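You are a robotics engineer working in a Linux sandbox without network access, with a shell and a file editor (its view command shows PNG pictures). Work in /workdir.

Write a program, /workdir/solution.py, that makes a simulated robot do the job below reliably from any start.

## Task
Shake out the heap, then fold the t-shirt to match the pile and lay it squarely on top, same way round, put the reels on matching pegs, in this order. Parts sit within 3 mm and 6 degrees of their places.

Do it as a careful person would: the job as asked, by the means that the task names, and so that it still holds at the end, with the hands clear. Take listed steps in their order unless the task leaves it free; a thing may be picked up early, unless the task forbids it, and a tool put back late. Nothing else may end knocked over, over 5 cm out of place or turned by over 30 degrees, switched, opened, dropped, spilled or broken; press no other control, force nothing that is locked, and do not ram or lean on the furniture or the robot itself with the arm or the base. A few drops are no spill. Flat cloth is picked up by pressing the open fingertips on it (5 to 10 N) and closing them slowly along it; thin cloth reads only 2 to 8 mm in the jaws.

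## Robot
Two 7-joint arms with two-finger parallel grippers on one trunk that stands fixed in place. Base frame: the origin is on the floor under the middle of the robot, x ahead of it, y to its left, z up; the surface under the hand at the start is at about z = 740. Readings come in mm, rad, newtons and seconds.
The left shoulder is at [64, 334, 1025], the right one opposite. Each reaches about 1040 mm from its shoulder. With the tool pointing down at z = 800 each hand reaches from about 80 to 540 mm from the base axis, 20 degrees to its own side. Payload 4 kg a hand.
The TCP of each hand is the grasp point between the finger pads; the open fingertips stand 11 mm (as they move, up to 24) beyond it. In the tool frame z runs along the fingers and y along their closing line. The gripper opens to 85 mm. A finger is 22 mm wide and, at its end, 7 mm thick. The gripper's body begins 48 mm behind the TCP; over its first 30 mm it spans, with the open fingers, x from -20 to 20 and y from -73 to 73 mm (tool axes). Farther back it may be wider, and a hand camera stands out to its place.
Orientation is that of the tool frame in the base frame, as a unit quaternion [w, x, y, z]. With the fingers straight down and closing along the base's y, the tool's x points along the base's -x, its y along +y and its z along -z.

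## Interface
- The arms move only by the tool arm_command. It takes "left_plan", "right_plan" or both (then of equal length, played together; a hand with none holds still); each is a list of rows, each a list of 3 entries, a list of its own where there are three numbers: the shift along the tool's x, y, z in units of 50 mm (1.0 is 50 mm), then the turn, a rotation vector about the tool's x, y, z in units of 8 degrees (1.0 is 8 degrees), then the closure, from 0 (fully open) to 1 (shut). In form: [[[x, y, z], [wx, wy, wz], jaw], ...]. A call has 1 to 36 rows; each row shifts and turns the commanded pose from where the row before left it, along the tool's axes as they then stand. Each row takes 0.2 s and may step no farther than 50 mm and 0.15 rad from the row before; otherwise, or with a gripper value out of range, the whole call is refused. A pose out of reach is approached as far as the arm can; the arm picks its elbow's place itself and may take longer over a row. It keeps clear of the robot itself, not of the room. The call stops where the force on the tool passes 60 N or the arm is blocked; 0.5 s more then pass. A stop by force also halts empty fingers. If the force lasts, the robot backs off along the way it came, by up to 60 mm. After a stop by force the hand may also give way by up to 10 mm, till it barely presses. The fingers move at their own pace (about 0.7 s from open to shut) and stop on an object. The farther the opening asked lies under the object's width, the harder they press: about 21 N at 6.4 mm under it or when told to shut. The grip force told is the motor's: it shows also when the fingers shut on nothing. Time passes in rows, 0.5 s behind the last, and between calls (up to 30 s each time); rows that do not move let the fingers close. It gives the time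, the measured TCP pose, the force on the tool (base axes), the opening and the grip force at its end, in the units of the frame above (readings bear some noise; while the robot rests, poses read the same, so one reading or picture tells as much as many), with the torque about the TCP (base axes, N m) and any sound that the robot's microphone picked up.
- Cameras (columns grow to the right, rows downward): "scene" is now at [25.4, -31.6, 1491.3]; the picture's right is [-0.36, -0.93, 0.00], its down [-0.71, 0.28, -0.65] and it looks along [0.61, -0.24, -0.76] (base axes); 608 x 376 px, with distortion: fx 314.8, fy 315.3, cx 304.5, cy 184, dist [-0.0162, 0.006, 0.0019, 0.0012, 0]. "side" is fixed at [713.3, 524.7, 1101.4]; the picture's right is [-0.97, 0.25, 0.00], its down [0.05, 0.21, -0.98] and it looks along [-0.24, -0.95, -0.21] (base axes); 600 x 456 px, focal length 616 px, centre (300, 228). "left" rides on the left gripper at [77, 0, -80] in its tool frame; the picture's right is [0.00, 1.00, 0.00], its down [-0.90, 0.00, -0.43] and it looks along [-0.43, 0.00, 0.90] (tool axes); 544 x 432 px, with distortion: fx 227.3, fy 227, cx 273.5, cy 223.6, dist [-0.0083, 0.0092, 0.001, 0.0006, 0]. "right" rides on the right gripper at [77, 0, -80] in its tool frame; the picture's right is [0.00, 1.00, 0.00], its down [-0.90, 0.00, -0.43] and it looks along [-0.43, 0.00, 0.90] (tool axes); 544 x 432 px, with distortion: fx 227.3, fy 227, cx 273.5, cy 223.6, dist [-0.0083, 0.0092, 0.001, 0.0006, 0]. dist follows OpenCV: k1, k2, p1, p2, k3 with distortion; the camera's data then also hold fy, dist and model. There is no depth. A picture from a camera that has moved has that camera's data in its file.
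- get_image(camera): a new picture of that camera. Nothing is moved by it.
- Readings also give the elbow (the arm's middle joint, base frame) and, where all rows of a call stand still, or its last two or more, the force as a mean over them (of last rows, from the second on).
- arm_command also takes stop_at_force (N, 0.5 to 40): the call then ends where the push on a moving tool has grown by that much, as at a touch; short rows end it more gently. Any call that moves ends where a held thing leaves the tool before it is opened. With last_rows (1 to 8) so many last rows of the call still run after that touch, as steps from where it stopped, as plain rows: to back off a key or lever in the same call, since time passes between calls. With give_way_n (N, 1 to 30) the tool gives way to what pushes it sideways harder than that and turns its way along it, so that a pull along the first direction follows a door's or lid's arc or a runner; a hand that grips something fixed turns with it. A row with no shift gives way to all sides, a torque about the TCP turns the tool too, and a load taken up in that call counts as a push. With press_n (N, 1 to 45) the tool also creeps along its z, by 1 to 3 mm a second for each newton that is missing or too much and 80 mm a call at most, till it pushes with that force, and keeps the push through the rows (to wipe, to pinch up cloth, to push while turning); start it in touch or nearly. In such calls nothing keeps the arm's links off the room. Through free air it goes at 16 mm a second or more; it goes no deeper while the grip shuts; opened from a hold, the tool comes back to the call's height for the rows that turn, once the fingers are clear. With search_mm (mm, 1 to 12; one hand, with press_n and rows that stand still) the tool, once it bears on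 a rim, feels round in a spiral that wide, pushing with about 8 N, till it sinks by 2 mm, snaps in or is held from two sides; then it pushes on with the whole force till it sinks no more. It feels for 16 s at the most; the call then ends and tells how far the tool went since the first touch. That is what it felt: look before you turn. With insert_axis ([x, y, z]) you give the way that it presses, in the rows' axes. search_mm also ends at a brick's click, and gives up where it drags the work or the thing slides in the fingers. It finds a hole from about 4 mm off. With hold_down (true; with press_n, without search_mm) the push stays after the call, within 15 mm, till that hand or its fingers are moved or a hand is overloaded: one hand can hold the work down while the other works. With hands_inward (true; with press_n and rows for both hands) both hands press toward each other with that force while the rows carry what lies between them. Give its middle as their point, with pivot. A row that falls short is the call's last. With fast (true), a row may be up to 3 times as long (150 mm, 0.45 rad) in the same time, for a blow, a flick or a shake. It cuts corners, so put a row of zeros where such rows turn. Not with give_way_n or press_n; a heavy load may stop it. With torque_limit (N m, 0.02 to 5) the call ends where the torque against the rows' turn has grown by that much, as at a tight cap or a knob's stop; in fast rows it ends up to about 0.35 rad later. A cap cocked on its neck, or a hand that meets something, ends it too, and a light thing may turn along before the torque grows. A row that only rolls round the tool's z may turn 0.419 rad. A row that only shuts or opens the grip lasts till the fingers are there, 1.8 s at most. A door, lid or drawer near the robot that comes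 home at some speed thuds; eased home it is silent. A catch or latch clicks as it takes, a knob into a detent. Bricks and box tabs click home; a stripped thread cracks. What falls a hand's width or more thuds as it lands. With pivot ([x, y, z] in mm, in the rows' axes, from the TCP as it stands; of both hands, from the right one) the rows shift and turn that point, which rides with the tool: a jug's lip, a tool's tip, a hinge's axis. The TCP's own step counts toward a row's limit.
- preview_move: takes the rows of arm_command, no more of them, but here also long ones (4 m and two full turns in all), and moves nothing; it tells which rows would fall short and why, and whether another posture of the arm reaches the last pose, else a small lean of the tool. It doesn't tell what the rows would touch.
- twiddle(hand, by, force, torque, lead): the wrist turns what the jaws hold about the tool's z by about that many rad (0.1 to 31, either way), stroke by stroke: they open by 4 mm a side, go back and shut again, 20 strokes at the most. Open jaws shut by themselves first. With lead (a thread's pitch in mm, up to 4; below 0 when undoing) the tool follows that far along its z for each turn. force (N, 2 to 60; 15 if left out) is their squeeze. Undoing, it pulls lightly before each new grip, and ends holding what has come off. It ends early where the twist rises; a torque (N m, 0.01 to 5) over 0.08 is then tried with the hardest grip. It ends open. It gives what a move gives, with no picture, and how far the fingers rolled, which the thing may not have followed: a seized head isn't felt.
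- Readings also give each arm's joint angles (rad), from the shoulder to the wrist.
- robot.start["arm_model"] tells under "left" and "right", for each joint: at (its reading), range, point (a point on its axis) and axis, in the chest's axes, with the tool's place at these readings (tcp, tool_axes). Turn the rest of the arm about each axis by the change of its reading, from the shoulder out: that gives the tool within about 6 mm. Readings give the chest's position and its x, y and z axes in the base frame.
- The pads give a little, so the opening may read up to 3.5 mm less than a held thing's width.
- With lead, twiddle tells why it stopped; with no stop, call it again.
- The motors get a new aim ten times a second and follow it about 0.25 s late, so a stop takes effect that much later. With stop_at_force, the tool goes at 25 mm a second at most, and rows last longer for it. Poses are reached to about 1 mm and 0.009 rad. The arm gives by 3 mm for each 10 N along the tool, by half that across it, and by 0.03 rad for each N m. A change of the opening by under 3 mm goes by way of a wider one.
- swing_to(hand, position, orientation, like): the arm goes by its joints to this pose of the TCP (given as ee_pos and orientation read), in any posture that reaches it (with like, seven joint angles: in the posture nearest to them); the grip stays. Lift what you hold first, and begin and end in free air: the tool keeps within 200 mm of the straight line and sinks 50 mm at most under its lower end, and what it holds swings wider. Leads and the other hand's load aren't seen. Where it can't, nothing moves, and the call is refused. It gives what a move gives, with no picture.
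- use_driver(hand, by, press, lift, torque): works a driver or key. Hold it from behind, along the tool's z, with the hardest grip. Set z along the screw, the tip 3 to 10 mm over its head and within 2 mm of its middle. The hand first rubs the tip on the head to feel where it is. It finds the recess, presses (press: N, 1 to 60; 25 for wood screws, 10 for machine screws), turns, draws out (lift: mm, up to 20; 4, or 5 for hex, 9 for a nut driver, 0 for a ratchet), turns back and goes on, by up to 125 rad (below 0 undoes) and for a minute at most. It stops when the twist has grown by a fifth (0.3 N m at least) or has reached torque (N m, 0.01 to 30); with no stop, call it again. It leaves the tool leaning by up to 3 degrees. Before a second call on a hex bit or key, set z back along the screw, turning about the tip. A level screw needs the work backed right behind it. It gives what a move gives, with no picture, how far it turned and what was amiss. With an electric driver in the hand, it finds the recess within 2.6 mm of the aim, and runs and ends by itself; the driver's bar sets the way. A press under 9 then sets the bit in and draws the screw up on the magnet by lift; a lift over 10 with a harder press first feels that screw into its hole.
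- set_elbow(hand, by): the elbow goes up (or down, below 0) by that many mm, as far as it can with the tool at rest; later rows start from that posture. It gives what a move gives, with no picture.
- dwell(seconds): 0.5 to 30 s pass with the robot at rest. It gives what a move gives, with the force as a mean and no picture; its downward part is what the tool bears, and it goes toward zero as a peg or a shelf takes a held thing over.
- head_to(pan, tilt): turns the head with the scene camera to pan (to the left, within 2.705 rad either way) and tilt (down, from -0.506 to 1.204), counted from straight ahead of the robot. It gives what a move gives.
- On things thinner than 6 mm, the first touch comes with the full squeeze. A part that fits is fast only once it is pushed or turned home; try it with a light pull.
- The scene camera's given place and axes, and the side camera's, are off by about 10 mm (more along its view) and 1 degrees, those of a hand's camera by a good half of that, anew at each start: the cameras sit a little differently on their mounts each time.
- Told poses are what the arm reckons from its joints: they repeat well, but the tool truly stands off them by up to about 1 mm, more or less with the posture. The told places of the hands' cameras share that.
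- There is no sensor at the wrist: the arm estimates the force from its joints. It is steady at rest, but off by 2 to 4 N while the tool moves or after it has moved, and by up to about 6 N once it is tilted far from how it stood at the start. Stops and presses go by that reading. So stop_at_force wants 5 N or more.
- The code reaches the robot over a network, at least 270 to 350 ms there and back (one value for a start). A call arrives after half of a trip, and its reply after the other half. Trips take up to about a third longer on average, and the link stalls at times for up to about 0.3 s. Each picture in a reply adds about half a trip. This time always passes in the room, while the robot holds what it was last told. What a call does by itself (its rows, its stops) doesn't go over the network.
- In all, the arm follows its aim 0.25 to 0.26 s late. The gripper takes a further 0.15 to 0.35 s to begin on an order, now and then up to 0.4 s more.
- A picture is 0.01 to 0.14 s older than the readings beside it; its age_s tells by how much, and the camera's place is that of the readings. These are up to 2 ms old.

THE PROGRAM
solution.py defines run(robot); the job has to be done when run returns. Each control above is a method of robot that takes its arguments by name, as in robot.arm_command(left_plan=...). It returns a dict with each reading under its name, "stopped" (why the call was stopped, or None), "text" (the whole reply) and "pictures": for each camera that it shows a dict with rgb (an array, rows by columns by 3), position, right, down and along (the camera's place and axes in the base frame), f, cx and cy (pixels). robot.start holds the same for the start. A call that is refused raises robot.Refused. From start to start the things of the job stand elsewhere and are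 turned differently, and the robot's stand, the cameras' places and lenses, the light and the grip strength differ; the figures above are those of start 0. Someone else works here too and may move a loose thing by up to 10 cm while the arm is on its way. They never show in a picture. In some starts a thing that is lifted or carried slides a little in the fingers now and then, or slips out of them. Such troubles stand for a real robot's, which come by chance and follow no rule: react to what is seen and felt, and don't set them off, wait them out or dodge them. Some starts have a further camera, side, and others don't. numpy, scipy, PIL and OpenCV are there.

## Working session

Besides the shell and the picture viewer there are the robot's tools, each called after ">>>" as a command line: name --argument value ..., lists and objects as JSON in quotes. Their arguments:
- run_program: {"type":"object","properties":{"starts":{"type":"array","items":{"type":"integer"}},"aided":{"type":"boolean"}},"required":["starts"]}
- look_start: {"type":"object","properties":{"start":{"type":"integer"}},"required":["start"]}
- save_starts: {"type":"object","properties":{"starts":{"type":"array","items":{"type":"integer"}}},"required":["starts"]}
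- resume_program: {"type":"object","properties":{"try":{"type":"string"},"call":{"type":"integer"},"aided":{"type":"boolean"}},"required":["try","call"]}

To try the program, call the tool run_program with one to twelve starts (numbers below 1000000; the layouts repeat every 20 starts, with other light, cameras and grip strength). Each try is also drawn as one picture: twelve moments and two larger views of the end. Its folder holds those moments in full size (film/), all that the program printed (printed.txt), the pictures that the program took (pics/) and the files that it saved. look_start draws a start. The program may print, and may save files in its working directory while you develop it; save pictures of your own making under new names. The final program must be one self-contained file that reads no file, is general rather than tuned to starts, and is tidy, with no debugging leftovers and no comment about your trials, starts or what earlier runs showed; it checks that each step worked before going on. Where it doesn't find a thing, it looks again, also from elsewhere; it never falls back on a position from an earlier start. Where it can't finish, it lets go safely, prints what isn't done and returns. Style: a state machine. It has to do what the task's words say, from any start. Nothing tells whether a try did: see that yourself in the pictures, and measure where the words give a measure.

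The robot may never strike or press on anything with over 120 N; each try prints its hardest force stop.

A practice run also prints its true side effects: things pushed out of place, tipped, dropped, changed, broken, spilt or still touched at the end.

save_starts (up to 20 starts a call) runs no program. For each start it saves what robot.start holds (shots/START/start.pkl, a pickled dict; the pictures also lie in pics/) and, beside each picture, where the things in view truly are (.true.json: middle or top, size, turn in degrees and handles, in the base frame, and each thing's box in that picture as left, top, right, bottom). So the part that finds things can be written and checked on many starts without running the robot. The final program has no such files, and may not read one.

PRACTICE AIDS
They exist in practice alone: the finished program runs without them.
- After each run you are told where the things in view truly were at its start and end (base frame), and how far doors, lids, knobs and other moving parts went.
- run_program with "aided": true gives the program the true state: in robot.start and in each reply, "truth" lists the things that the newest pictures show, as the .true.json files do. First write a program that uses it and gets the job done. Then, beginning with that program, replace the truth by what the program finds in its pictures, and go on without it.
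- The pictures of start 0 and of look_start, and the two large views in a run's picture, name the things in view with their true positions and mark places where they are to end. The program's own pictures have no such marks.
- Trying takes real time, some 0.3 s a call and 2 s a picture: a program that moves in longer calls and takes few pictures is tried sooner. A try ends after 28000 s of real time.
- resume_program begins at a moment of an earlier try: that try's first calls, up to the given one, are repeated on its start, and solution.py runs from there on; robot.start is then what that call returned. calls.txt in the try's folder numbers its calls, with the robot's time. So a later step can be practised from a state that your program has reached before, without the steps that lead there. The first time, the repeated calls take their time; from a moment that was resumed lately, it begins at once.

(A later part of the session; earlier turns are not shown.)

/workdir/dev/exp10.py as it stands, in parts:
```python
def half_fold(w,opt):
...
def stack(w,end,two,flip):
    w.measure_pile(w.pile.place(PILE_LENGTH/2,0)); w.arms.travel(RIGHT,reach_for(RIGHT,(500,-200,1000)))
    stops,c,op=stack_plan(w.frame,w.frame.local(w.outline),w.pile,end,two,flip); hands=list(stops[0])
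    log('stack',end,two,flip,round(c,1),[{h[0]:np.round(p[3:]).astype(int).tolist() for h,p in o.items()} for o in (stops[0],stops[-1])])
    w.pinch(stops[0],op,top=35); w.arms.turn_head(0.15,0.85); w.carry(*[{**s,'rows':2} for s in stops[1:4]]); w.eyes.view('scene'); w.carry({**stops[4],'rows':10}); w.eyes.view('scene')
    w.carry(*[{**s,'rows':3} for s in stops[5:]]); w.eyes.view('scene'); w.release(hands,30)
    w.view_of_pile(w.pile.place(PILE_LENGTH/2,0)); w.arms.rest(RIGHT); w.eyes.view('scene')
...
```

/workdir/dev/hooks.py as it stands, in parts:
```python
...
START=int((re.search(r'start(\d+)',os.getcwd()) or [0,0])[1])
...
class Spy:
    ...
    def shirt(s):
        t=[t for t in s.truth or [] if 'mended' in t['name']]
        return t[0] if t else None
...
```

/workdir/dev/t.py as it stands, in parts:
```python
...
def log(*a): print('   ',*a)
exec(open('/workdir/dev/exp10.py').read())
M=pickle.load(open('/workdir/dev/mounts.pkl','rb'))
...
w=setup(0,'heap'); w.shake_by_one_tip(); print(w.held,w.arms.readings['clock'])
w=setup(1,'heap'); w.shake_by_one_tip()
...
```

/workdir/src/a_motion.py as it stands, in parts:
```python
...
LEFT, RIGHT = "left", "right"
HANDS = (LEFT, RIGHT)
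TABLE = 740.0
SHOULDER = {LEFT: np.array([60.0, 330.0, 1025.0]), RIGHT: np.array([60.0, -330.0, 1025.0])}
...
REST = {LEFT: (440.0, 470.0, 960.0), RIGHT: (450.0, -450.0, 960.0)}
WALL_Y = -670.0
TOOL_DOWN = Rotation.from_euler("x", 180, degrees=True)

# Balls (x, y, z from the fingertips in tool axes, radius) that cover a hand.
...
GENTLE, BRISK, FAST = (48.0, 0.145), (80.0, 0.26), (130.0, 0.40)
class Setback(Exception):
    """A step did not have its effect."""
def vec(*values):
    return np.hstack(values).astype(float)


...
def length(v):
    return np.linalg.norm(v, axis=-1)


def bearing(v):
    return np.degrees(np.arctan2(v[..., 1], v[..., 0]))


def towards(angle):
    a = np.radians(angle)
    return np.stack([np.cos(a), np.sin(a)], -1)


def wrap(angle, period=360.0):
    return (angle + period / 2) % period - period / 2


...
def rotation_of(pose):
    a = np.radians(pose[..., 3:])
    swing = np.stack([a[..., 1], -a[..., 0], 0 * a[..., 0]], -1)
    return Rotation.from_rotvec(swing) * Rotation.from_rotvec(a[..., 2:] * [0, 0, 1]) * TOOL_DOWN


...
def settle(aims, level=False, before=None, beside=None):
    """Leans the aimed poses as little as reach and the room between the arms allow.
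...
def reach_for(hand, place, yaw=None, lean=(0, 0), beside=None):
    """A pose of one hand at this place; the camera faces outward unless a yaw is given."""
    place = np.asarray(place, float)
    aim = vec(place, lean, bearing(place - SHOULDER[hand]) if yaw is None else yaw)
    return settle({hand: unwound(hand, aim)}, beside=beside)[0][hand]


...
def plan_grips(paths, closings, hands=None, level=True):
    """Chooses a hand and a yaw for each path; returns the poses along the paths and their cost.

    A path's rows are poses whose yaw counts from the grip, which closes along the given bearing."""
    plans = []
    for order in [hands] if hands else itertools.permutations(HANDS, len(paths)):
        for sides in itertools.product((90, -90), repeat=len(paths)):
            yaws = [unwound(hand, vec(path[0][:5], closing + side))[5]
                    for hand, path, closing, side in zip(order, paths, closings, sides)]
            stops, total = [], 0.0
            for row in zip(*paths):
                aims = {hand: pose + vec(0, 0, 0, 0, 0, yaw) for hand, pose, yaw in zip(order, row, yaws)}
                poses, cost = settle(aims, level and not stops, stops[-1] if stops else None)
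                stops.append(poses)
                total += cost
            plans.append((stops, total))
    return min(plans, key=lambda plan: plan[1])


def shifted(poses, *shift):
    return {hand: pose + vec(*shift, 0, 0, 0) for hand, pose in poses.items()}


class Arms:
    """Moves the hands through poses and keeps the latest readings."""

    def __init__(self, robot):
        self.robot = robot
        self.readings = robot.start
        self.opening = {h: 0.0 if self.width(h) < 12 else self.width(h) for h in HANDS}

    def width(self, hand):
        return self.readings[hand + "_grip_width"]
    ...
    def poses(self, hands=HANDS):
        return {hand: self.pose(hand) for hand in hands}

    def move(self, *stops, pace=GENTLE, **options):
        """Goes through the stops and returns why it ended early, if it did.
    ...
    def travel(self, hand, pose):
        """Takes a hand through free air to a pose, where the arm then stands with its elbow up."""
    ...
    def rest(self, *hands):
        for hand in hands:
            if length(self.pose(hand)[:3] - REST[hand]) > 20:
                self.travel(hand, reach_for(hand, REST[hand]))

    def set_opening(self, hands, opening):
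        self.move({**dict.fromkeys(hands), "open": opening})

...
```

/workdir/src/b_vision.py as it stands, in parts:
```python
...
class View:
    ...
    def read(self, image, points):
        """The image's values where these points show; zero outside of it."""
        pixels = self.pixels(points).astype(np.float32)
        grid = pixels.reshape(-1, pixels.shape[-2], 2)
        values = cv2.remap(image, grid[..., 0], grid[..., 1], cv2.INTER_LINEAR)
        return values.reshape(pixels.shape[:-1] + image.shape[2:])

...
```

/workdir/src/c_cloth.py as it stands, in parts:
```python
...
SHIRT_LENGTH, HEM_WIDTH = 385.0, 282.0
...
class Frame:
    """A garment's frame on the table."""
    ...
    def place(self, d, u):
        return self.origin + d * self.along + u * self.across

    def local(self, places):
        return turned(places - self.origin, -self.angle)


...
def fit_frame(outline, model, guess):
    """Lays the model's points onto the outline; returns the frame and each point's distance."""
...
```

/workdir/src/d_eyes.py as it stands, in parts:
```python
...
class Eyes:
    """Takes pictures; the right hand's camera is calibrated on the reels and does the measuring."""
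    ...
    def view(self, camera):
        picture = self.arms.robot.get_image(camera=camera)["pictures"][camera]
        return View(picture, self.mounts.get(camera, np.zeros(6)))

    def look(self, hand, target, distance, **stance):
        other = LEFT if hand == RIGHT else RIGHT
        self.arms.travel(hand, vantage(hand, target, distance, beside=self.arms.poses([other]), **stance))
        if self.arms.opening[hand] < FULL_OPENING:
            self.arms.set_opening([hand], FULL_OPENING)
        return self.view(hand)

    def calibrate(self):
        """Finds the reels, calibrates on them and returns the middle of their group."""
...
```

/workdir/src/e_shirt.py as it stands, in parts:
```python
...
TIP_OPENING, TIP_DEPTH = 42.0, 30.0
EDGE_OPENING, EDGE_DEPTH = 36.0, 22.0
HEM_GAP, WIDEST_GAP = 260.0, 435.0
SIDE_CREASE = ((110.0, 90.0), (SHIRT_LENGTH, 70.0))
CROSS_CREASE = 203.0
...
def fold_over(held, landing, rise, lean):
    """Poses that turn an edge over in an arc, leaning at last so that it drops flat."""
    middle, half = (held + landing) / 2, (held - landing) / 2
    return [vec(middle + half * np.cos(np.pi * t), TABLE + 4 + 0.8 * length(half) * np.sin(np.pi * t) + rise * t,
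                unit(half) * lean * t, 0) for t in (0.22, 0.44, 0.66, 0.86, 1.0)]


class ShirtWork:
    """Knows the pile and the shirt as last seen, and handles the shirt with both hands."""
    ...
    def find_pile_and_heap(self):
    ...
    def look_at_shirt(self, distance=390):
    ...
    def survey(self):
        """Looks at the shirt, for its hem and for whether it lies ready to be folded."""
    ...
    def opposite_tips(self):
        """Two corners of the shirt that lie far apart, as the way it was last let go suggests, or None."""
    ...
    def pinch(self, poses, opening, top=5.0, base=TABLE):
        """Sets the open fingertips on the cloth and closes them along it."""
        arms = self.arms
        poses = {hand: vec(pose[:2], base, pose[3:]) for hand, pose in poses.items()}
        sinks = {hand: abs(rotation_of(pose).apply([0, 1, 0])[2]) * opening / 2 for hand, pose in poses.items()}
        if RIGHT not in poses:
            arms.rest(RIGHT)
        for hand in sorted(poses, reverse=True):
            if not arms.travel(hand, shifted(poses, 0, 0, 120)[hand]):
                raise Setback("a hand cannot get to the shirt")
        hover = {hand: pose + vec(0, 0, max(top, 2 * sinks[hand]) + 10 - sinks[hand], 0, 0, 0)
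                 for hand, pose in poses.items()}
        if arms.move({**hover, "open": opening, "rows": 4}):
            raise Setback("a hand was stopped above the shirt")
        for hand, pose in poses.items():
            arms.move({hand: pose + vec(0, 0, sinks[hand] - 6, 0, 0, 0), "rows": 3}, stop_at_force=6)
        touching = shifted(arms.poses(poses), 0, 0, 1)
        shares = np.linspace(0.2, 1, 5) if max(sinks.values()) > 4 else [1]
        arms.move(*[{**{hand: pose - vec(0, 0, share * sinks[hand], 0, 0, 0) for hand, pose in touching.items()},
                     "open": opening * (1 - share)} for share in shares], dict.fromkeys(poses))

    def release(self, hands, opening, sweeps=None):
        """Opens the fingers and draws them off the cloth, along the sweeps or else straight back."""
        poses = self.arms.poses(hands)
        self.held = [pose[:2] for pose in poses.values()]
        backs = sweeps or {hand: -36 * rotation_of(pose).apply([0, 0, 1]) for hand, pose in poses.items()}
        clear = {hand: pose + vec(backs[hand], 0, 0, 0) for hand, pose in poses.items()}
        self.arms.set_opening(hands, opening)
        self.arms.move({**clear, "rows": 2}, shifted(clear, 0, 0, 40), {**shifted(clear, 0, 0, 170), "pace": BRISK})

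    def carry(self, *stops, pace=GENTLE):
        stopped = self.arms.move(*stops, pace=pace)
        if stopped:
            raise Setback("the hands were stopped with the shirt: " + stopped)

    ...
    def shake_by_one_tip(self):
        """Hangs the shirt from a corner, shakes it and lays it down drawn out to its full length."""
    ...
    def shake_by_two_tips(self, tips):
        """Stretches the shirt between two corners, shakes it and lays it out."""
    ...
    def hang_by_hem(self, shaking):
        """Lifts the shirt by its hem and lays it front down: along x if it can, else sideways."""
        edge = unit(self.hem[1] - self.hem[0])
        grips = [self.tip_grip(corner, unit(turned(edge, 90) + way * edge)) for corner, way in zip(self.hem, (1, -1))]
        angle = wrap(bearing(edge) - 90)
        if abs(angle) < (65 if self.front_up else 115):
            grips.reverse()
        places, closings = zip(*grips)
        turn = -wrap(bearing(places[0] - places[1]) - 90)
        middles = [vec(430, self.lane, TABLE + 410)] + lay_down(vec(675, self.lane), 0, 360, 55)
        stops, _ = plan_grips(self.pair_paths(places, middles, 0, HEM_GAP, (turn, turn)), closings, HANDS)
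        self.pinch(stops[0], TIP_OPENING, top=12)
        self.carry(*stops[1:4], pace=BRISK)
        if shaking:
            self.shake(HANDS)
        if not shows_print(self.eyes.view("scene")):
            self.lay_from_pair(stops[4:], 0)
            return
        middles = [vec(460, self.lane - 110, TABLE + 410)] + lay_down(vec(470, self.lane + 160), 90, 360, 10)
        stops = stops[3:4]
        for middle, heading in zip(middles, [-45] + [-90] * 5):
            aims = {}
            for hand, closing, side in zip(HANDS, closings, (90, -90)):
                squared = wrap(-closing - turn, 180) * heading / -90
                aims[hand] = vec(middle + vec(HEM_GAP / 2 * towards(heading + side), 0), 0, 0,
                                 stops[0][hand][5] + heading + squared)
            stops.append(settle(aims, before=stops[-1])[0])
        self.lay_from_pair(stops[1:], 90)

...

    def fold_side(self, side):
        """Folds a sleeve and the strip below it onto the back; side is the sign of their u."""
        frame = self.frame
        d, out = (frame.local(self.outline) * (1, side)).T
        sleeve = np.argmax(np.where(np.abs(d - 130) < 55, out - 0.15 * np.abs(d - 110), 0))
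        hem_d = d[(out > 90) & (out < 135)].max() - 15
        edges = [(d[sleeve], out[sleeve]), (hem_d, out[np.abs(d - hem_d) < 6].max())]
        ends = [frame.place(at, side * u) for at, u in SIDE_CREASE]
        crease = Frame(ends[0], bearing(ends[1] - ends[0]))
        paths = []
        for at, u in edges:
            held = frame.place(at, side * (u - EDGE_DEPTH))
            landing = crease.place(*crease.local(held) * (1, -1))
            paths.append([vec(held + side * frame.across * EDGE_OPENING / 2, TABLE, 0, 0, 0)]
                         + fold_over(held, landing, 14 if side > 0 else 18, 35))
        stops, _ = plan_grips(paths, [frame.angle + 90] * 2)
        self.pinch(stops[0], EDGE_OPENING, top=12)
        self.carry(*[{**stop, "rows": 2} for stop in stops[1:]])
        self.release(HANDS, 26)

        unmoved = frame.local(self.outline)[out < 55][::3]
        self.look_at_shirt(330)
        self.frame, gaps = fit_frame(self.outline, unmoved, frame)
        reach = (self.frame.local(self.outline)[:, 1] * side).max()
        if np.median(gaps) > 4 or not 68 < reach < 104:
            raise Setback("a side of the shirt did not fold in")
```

View /workdir/v/a.png

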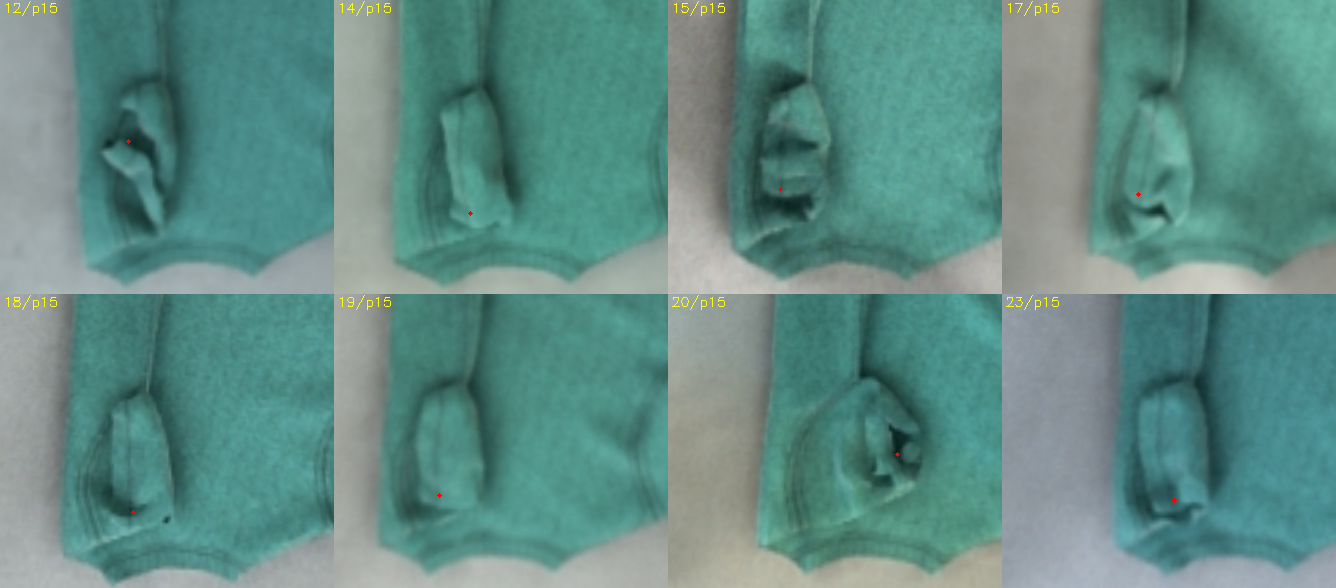

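```bash
cd /workdir; python3 - <<'E'
import re
p='src/a_motion.py'; s=open(p).read()
s=s.replace('''                stops.append(poses)
                total += cost
            plans.append((stops, total))
''','''                stops.append(poses)
                total += cost
            plans.append((stops, total + raised(stops[0])[1] + raised(stops[-1])[1]))
''')
s=s.replace('''class Arms:
''','''def raised(poses):
    """Poses above these, in free air, and their cost."""
    return settle(shifted(poses, 0, 0, HOVER))


class Arms:
''')
s=s.replace('''WALL_Y = -670.0
''','''WALL_Y = -670.0
HOVER = 115.0
''')
s=s.replace('''        for hand in hands:
            if length(self.pose(hand)[:3] - REST[hand]) > 20:
                self.travel(hand, reach_for(hand, REST[hand]))
''','''        for hand in hands:
            pose = reach_for(hand, REST[hand])
            if length(self.pose(hand)[:3] - pose[:3]) > 20 and not self.travel(hand, pose):
                self.travel(OTHER[hand], reach_for(OTHER[hand], REST[OTHER[hand]]))
                self.travel(hand, pose)
''')
s=s.replace('''HANDS = (LEFT, RIGHT)
''','''HANDS, OTHER = (LEFT, RIGHT), {LEFT: RIGHT, RIGHT: LEFT}
''')
open(p,'w').write(s)
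p='src/d_eyes.py'; s=open(p).read()
s=s.replace('''        other = LEFT if hand == RIGHT else RIGHT
''','').replace("poses([other])","poses([OTHER[hand]])")
open(p,'w').write(s)
p='src/e_shirt.py'; s=open(p).read()
s=s.replace("SIDE_CREASE = ((110.0, 90.0), (SHIRT_LENGTH, 70.0))","SIDE_CREASE = ((110.0, 95.0), (SHIRT_LENGTH, 82.0))")
s=s.replace('''        for hand in sorted(poses, reverse=True):
            if not arms.travel(hand, shifted(poses, 0, 0, 120)[hand]):
''','''        for hand, above in sorted(raised(poses)[0].items(), reverse=True):
            if not arms.travel(hand, above):
''')
s=s.replace('''self.arms.move({**clear, "rows": 2}, shifted(clear, 0, 0, 40), {**shifted(clear, 0, 0, 170), "pace": BRISK})''','''self.arms.move({**clear, "rows": 3}, shifted(clear, 0, 0, 30), raised(clear)[0])''')
s=s.replace('''        if abs(angle) < (65 if self.front_up else 115):
            grips.reverse()
        places, closings = zip(*grips)
        turn = -wrap(bearing(places[0] - places[1]) - 90)
''','''        overturned = abs(angle) > (65 if self.front_up else 115)
        places, closings = zip(*(grips if overturned else grips[::-1]))
        turn = -wrap(bearing(places[0] - places[1]) - 90)
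        turns = turn + overturned * vec(90, -90)
''').replace("middles, 0, HEM_GAP, (turn, turn))","middles, 0, HEM_GAP, turns)")
s=s.replace('''            for hand, closing, side in zip(HANDS, closings, (90, -90)):
                squared''','''            for hand, closing, turn, side in zip(HANDS, closings, turns, (90, -90)):
                squared''')
i=s.index('    def fold_side(self, side):')
s=s[:i]+'''    def fold_side(self, side, sweep=0):
        """Folds a sleeve and the strip below it onto the back; side is the sign of their u."""
        frame = self.frame
        d, out = (frame.local(self.outline) * (1, side)).T

        def edge(at):
            return min(out[np.abs(d - k) < 3].max(initial=0) for k in (at - 9, at, at + 9))

        sleeve_d = max(range(80, 150, 3), key=lambda at: edge(at) - 0.2 * abs(at - 105))
        hem_d = d[(out > 90) & (out < 135)].max() - 17
        ends = [frame.place(at, side * u) for at, u in SIDE_CREASE]
        crease = Frame(ends[0], bearing(ends[1] - ends[0]))
        paths = []
        for at in (sleeve_d, hem_d):
            held = frame.place(at, side * (edge(at) - EDGE_DEPTH))
            landing = crease.place(*crease.local(held) * (1, -1))
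            paths.append([vec(held + side * frame.across * EDGE_OPENING / 2, TABLE, 0, 0, 0)]
                         + fold_over(held, landing, 14 if side > 0 else 18, 35))
        stops, _ = plan_grips(paths, [frame.angle + 90] * 2)
        self.pinch(stops[0], EDGE_OPENING, top=12)
        self.carry(*[{**stop, "rows": 2} for stop in stops[1:]])
        hands = list(stops[0])
        backs = {hand: -36 * rotation_of(stops[-1][hand]).apply([0, 0, 1]) for hand in hands}
        if sweep:
            backs[hands[0]] = vec(-side * frame.across * sweep, 2)
        self.release(HANDS, 26, backs)

        unmoved = frame.local(self.outline)[out < 55][::3]
        self.look_at_shirt(330)
        self.frame, gaps = fit_frame(self.outline, unmoved, frame)
        reach = (self.frame.local(self.outline)[:, 1] * side).max()
        if np.median(gaps) > 4 or not 68 < reach < 104:
            raise Setback("a side of the shirt did not fold in")
'''
s=s.replace("EDGE_OPENING, EDGE_DEPTH = 36.0, 22.0","EDGE_OPENING, EDGE_DEPTH = 38.0, 23.0")
open(p,'w').write(s)

s=open('dev/exp10.py').read()
i=s.index('VAR=')
s=s[:i]+'''def stroke(w,side,z):
    f=w.frame; ln=side*f.across*20
    path=[vec(f.place(100,side*108),TABLE+z,ln,0),vec(f.place(100,-side*50),TABLE+z,ln,0)]
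    stops,c=plan_grips([path],[f.angle+90],[RIGHT]); a=w.arms
    a.travel(RIGHT,raised(stops[0])[0][RIGHT]); a.move({**stops[0],'open':0,'rows':5},{**stops[1],'rows':8},raised(stops[1])[0])
    w.look_at_shirt(330)
def pat(w,side):
    f=w.frame; a=w.arms
    stops,c=plan_grips([[vec(f.place(100,side*48),TABLE+40,0,0,0)]],[f.angle],[RIGHT])
    a.travel(RIGHT,raised(stops[0])[0][RIGHT]); a.move({**stops[0],'open':40,'rows':4}); a.move({**shifted(stops[0],0,0,-42),'rows':4},stop_at_force=6); a.move({RIGHT:None,'rows':5},raised(stops[0])[0])
    w.look_at_shirt(330)
# sleeve treatment, half fold, carried end, two hands
VAR=[('s15',2,1,0),('sweep',2,1,0),('none',1,1,0),('s20',2,1,1),('pat',2,-1,0),('none',1,-1,0),('s15',2,-1,0),('sweep',1,1,0),('none',2,1,0),('s20',2,1,0),('pat',1,1,1),('none',2,-1,1)]
def run(robot):
    spy=Spy(robot); a=Arms(spy); e=Eyes(a); a.rest(LEFT); w=ShirtWork(a,e)
    mid=e.calibrate(); pickle.dump(e.mounts[RIGHT],open('mount.pkl','wb'))
    w.find_pile_and_heap(); log('pile',w.pile.place(97.5,0).round(),round(w.pile.angle),'lane',w.lane,[(t['centre'],t['yaw']) for t in spy.truth or [] if 'folded' in t['name']])
    pairs=hems=0
    for cycle in range(10):
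        try:
            w.survey(); tips=w.opposite_tips()
            if w.frame: break
            if cycle==9: return
            if w.hem is not None: log('==HEM',w.hem.round().tolist(),w.front_up); pairs=0; hems+=1; w.hang_by_hem(hems>1)
            elif tips is not None and pairs<4: log('==TIPS',tips.round().tolist()); pairs+=1; w.shake_by_two_tips(tips)
            else: log('==ONE'); pairs=0; w.shake_by_one_tip()
        except Setback as x:
            log('SETBACK',x); e.view('scene'); w.release(HANDS,60); w.held=[]
    sl,opt,end,two=VAR[START%12]; log('VAR',sl,opt,end,two)
    def after(side):
        if sl[0]=='s' and sl!='sweep': stroke(w,side,int(sl[1:])+(3 if side<0 else 0))
        if sl=='pat': pat(w,side)
    sw=55 if sl=='sweep' else 0
    for tag,step in (('f1',lambda:w.fold_side(1,sw)),('a1',lambda:after(1)),('f2',lambda:w.fold_side(-1,sw)),('a2',lambda:after(-1)),('half',lambda:half_fold(w,opt)),('stack',lambda:stack(w,end,two,opt==2))):
        try: log('==STEP',tag); spy.tag=tag; step()
        except Setback as x:
            log('SETBACK',x)
            if 'did not fold' not in str(x): e.view('scene'); w.release(HANDS,60); return
    spy.tag='side'; c=vec(w.pile.place(97,0),790); e.look(LEFT,c,200,yaws=[-60],lean=50*towards(-60)); e.look(LEFT,c,200,yaws=[0],lean=50*towards(0)); a.rest(LEFT)
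    log('END',spy.shirt(),[(t['centre'],t['yaw']) for t in spy.truth or [] if 'folded' in t['name']])
'''
open('dev/exp11.py','w').write(s)
E
cd dev; sed -i 's/exp10/exp11/' t.py; cat >> t.py <<'E'
w.frame=f; stroke(w,1,15); stroke(w,-1,15); pat(w,1)
E
python3 t.py 2>&1 | cut -c1-220
```

```text
0 heap False False False
   plan 9.8 0.03s ['l[2, -4, -68]', 'l[11, -9, 47]', 'l[0, 0, 47]']
[array([310.00000041,  49.99999966])] 17.2
1 heap False False False
   plan 20.7 0.03s ['l[7, -12, -121]', 'l[11, -9, 47]', 'l[0, 0, 47]']
6 strip1 False False True
None
   plan 16.5 0.45s ['l[0, 0, -104] r[0, 0, 63]', 'l[7, 0, 5] r[18, -31, 172]', 'l[0, 0, 5] r[-2, -14, 172]']
   plan 0.4 0.47s ['l[0, 0, 63] r[0, 0, 76]', 'l[7, 0, -8] r[0, 0, 5]', 'l[0, 0, -8] r[-7, 0, 5]']
4 diag False False False
[[ 510. -214.]
 [ 276.  118.]]
   plan 0.6 0.46s ['l[-5, -4, 45] r[0, 0, 58]', 'l[7, 0, 10] r[0, 0, 23]', 'l[0, 0, 10] r[-7, 0, 23]']
6 diag True False False
   plan 15.1 0.51s ['l[0, 0, -47] r[0, 0, 43]', 'l[2, 14, -45] r[-21, 0, 45]', 'l[0, 0, -45] r[0, 0, 45]']
3 diag True False True
       6.4 {'l': [552.0, -98.0, 1150.0, 11.0, -18.0, -113.0], 'r': [368.0, -282.0, 1150.0, -7.0, -3.0, 22.0]}
       13.5 {'l': [600.0, -290.0, 1125.0, 9.0, -51.0, -180.0], 'r': [340.0, -290.0, 1125.0, -14.0, 0.0, 0.0]}
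       8.4 {'l': [600.0, -164.0, 978.0, -5.0, -28.0, -180.0], 'r': [340.0, -164.0, 978.0, -13.0, 5.0, 0.0]}
       3.4 {'l': [600.0, -42.0, 848.0, -4.0, -0.0, -180.0], 'r': [340.0, -42.0, 848.0, 4.0, 0.0, 0.0]}
       2.0 {'l': [600.0, 55.0, 762.0, 11.0, 18.0, -180.0], 'r': [340.0, 55.0, 762.0, 12.0, 0.0, 0.0]}
       2.7 {'l': [600.0, 80.0, 750.0, 4.0, 21.0, -180.0], 'r': [340.0, 80.0, 750.0, 7.0, 2.0, 0.0]}
6 diag True False False
   plan 15.4 0.52s ['l[0, 0, 43] r[0, 0, 133]', 'l[2, 14, -45] r[-21, 0, 45]', 'l[0, 0, -45] r[0, 0, 45]']
2 hem1 True True False
   plan 0.6 0.73s ['l[0, 0, 2] r[4, 0, 2]', 'l[4, 21, 2] r[0, 23, 2]', 'l[0, 35, 2] r[0, 35, 2]']
a side of the shirt did not fold in
   plan 1.2 0.69s ['l[0, 0, 2] r[0, 0, 2]', 'l[4, -21, 2] r[4, -21, 2]', 'l[3, -35, 2] r[3, -35, 2]']
a side of the shirt did not fold in
   plan 9.4 0.70s ['l[1, -24, 92] r[0, -4, -88]', 'l[-16, -13, 92] r[-20, 7, -88]', 'l[-11, -18, 92] r[-14, 0, -88]']
    half 1 9.4
    packet 6.4 [391. 345.] -178
   plan 14.5 0.68s ['l[1, -20, 92] r[0, 0, -88]', 'l[21, -18, 92] r[23, 1, -88]', 'l[5, -28, 92] r[11, -9, -88]']
    half 2 14.5
    packet 5.9 [400. 347.] -5
   plan 5.6 0.03s ['l[16, 0, -90]', 'l[0, 0, -90]', 'l[1, 7, -90]']
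    stack 1 0 0 5.6 [{'l': [16, 0, -90]}, {'l': [1, 7, -90]}]
   plan 0.0 0.01s ['r[-1, 20, 2]', 'r[-1, 20, 2]', 'r[-1, 20, 2]']
   plan 0.0 0.02s ['r[1, -20, 2]', 'r[1, -20, 2]', 'r[1, -20, 2]']
   plan 0.0 0.01s ['r[0, 0, 92]', 'r[0, 0, 92]', 'r[0, 0, 92]']
```

```bash
cd /workdir; cat src/[a-z]_*.py dev/hooks.py dev/exp11.py > solution.py; python3 -c "import solution"
```

```text
(no output)
```

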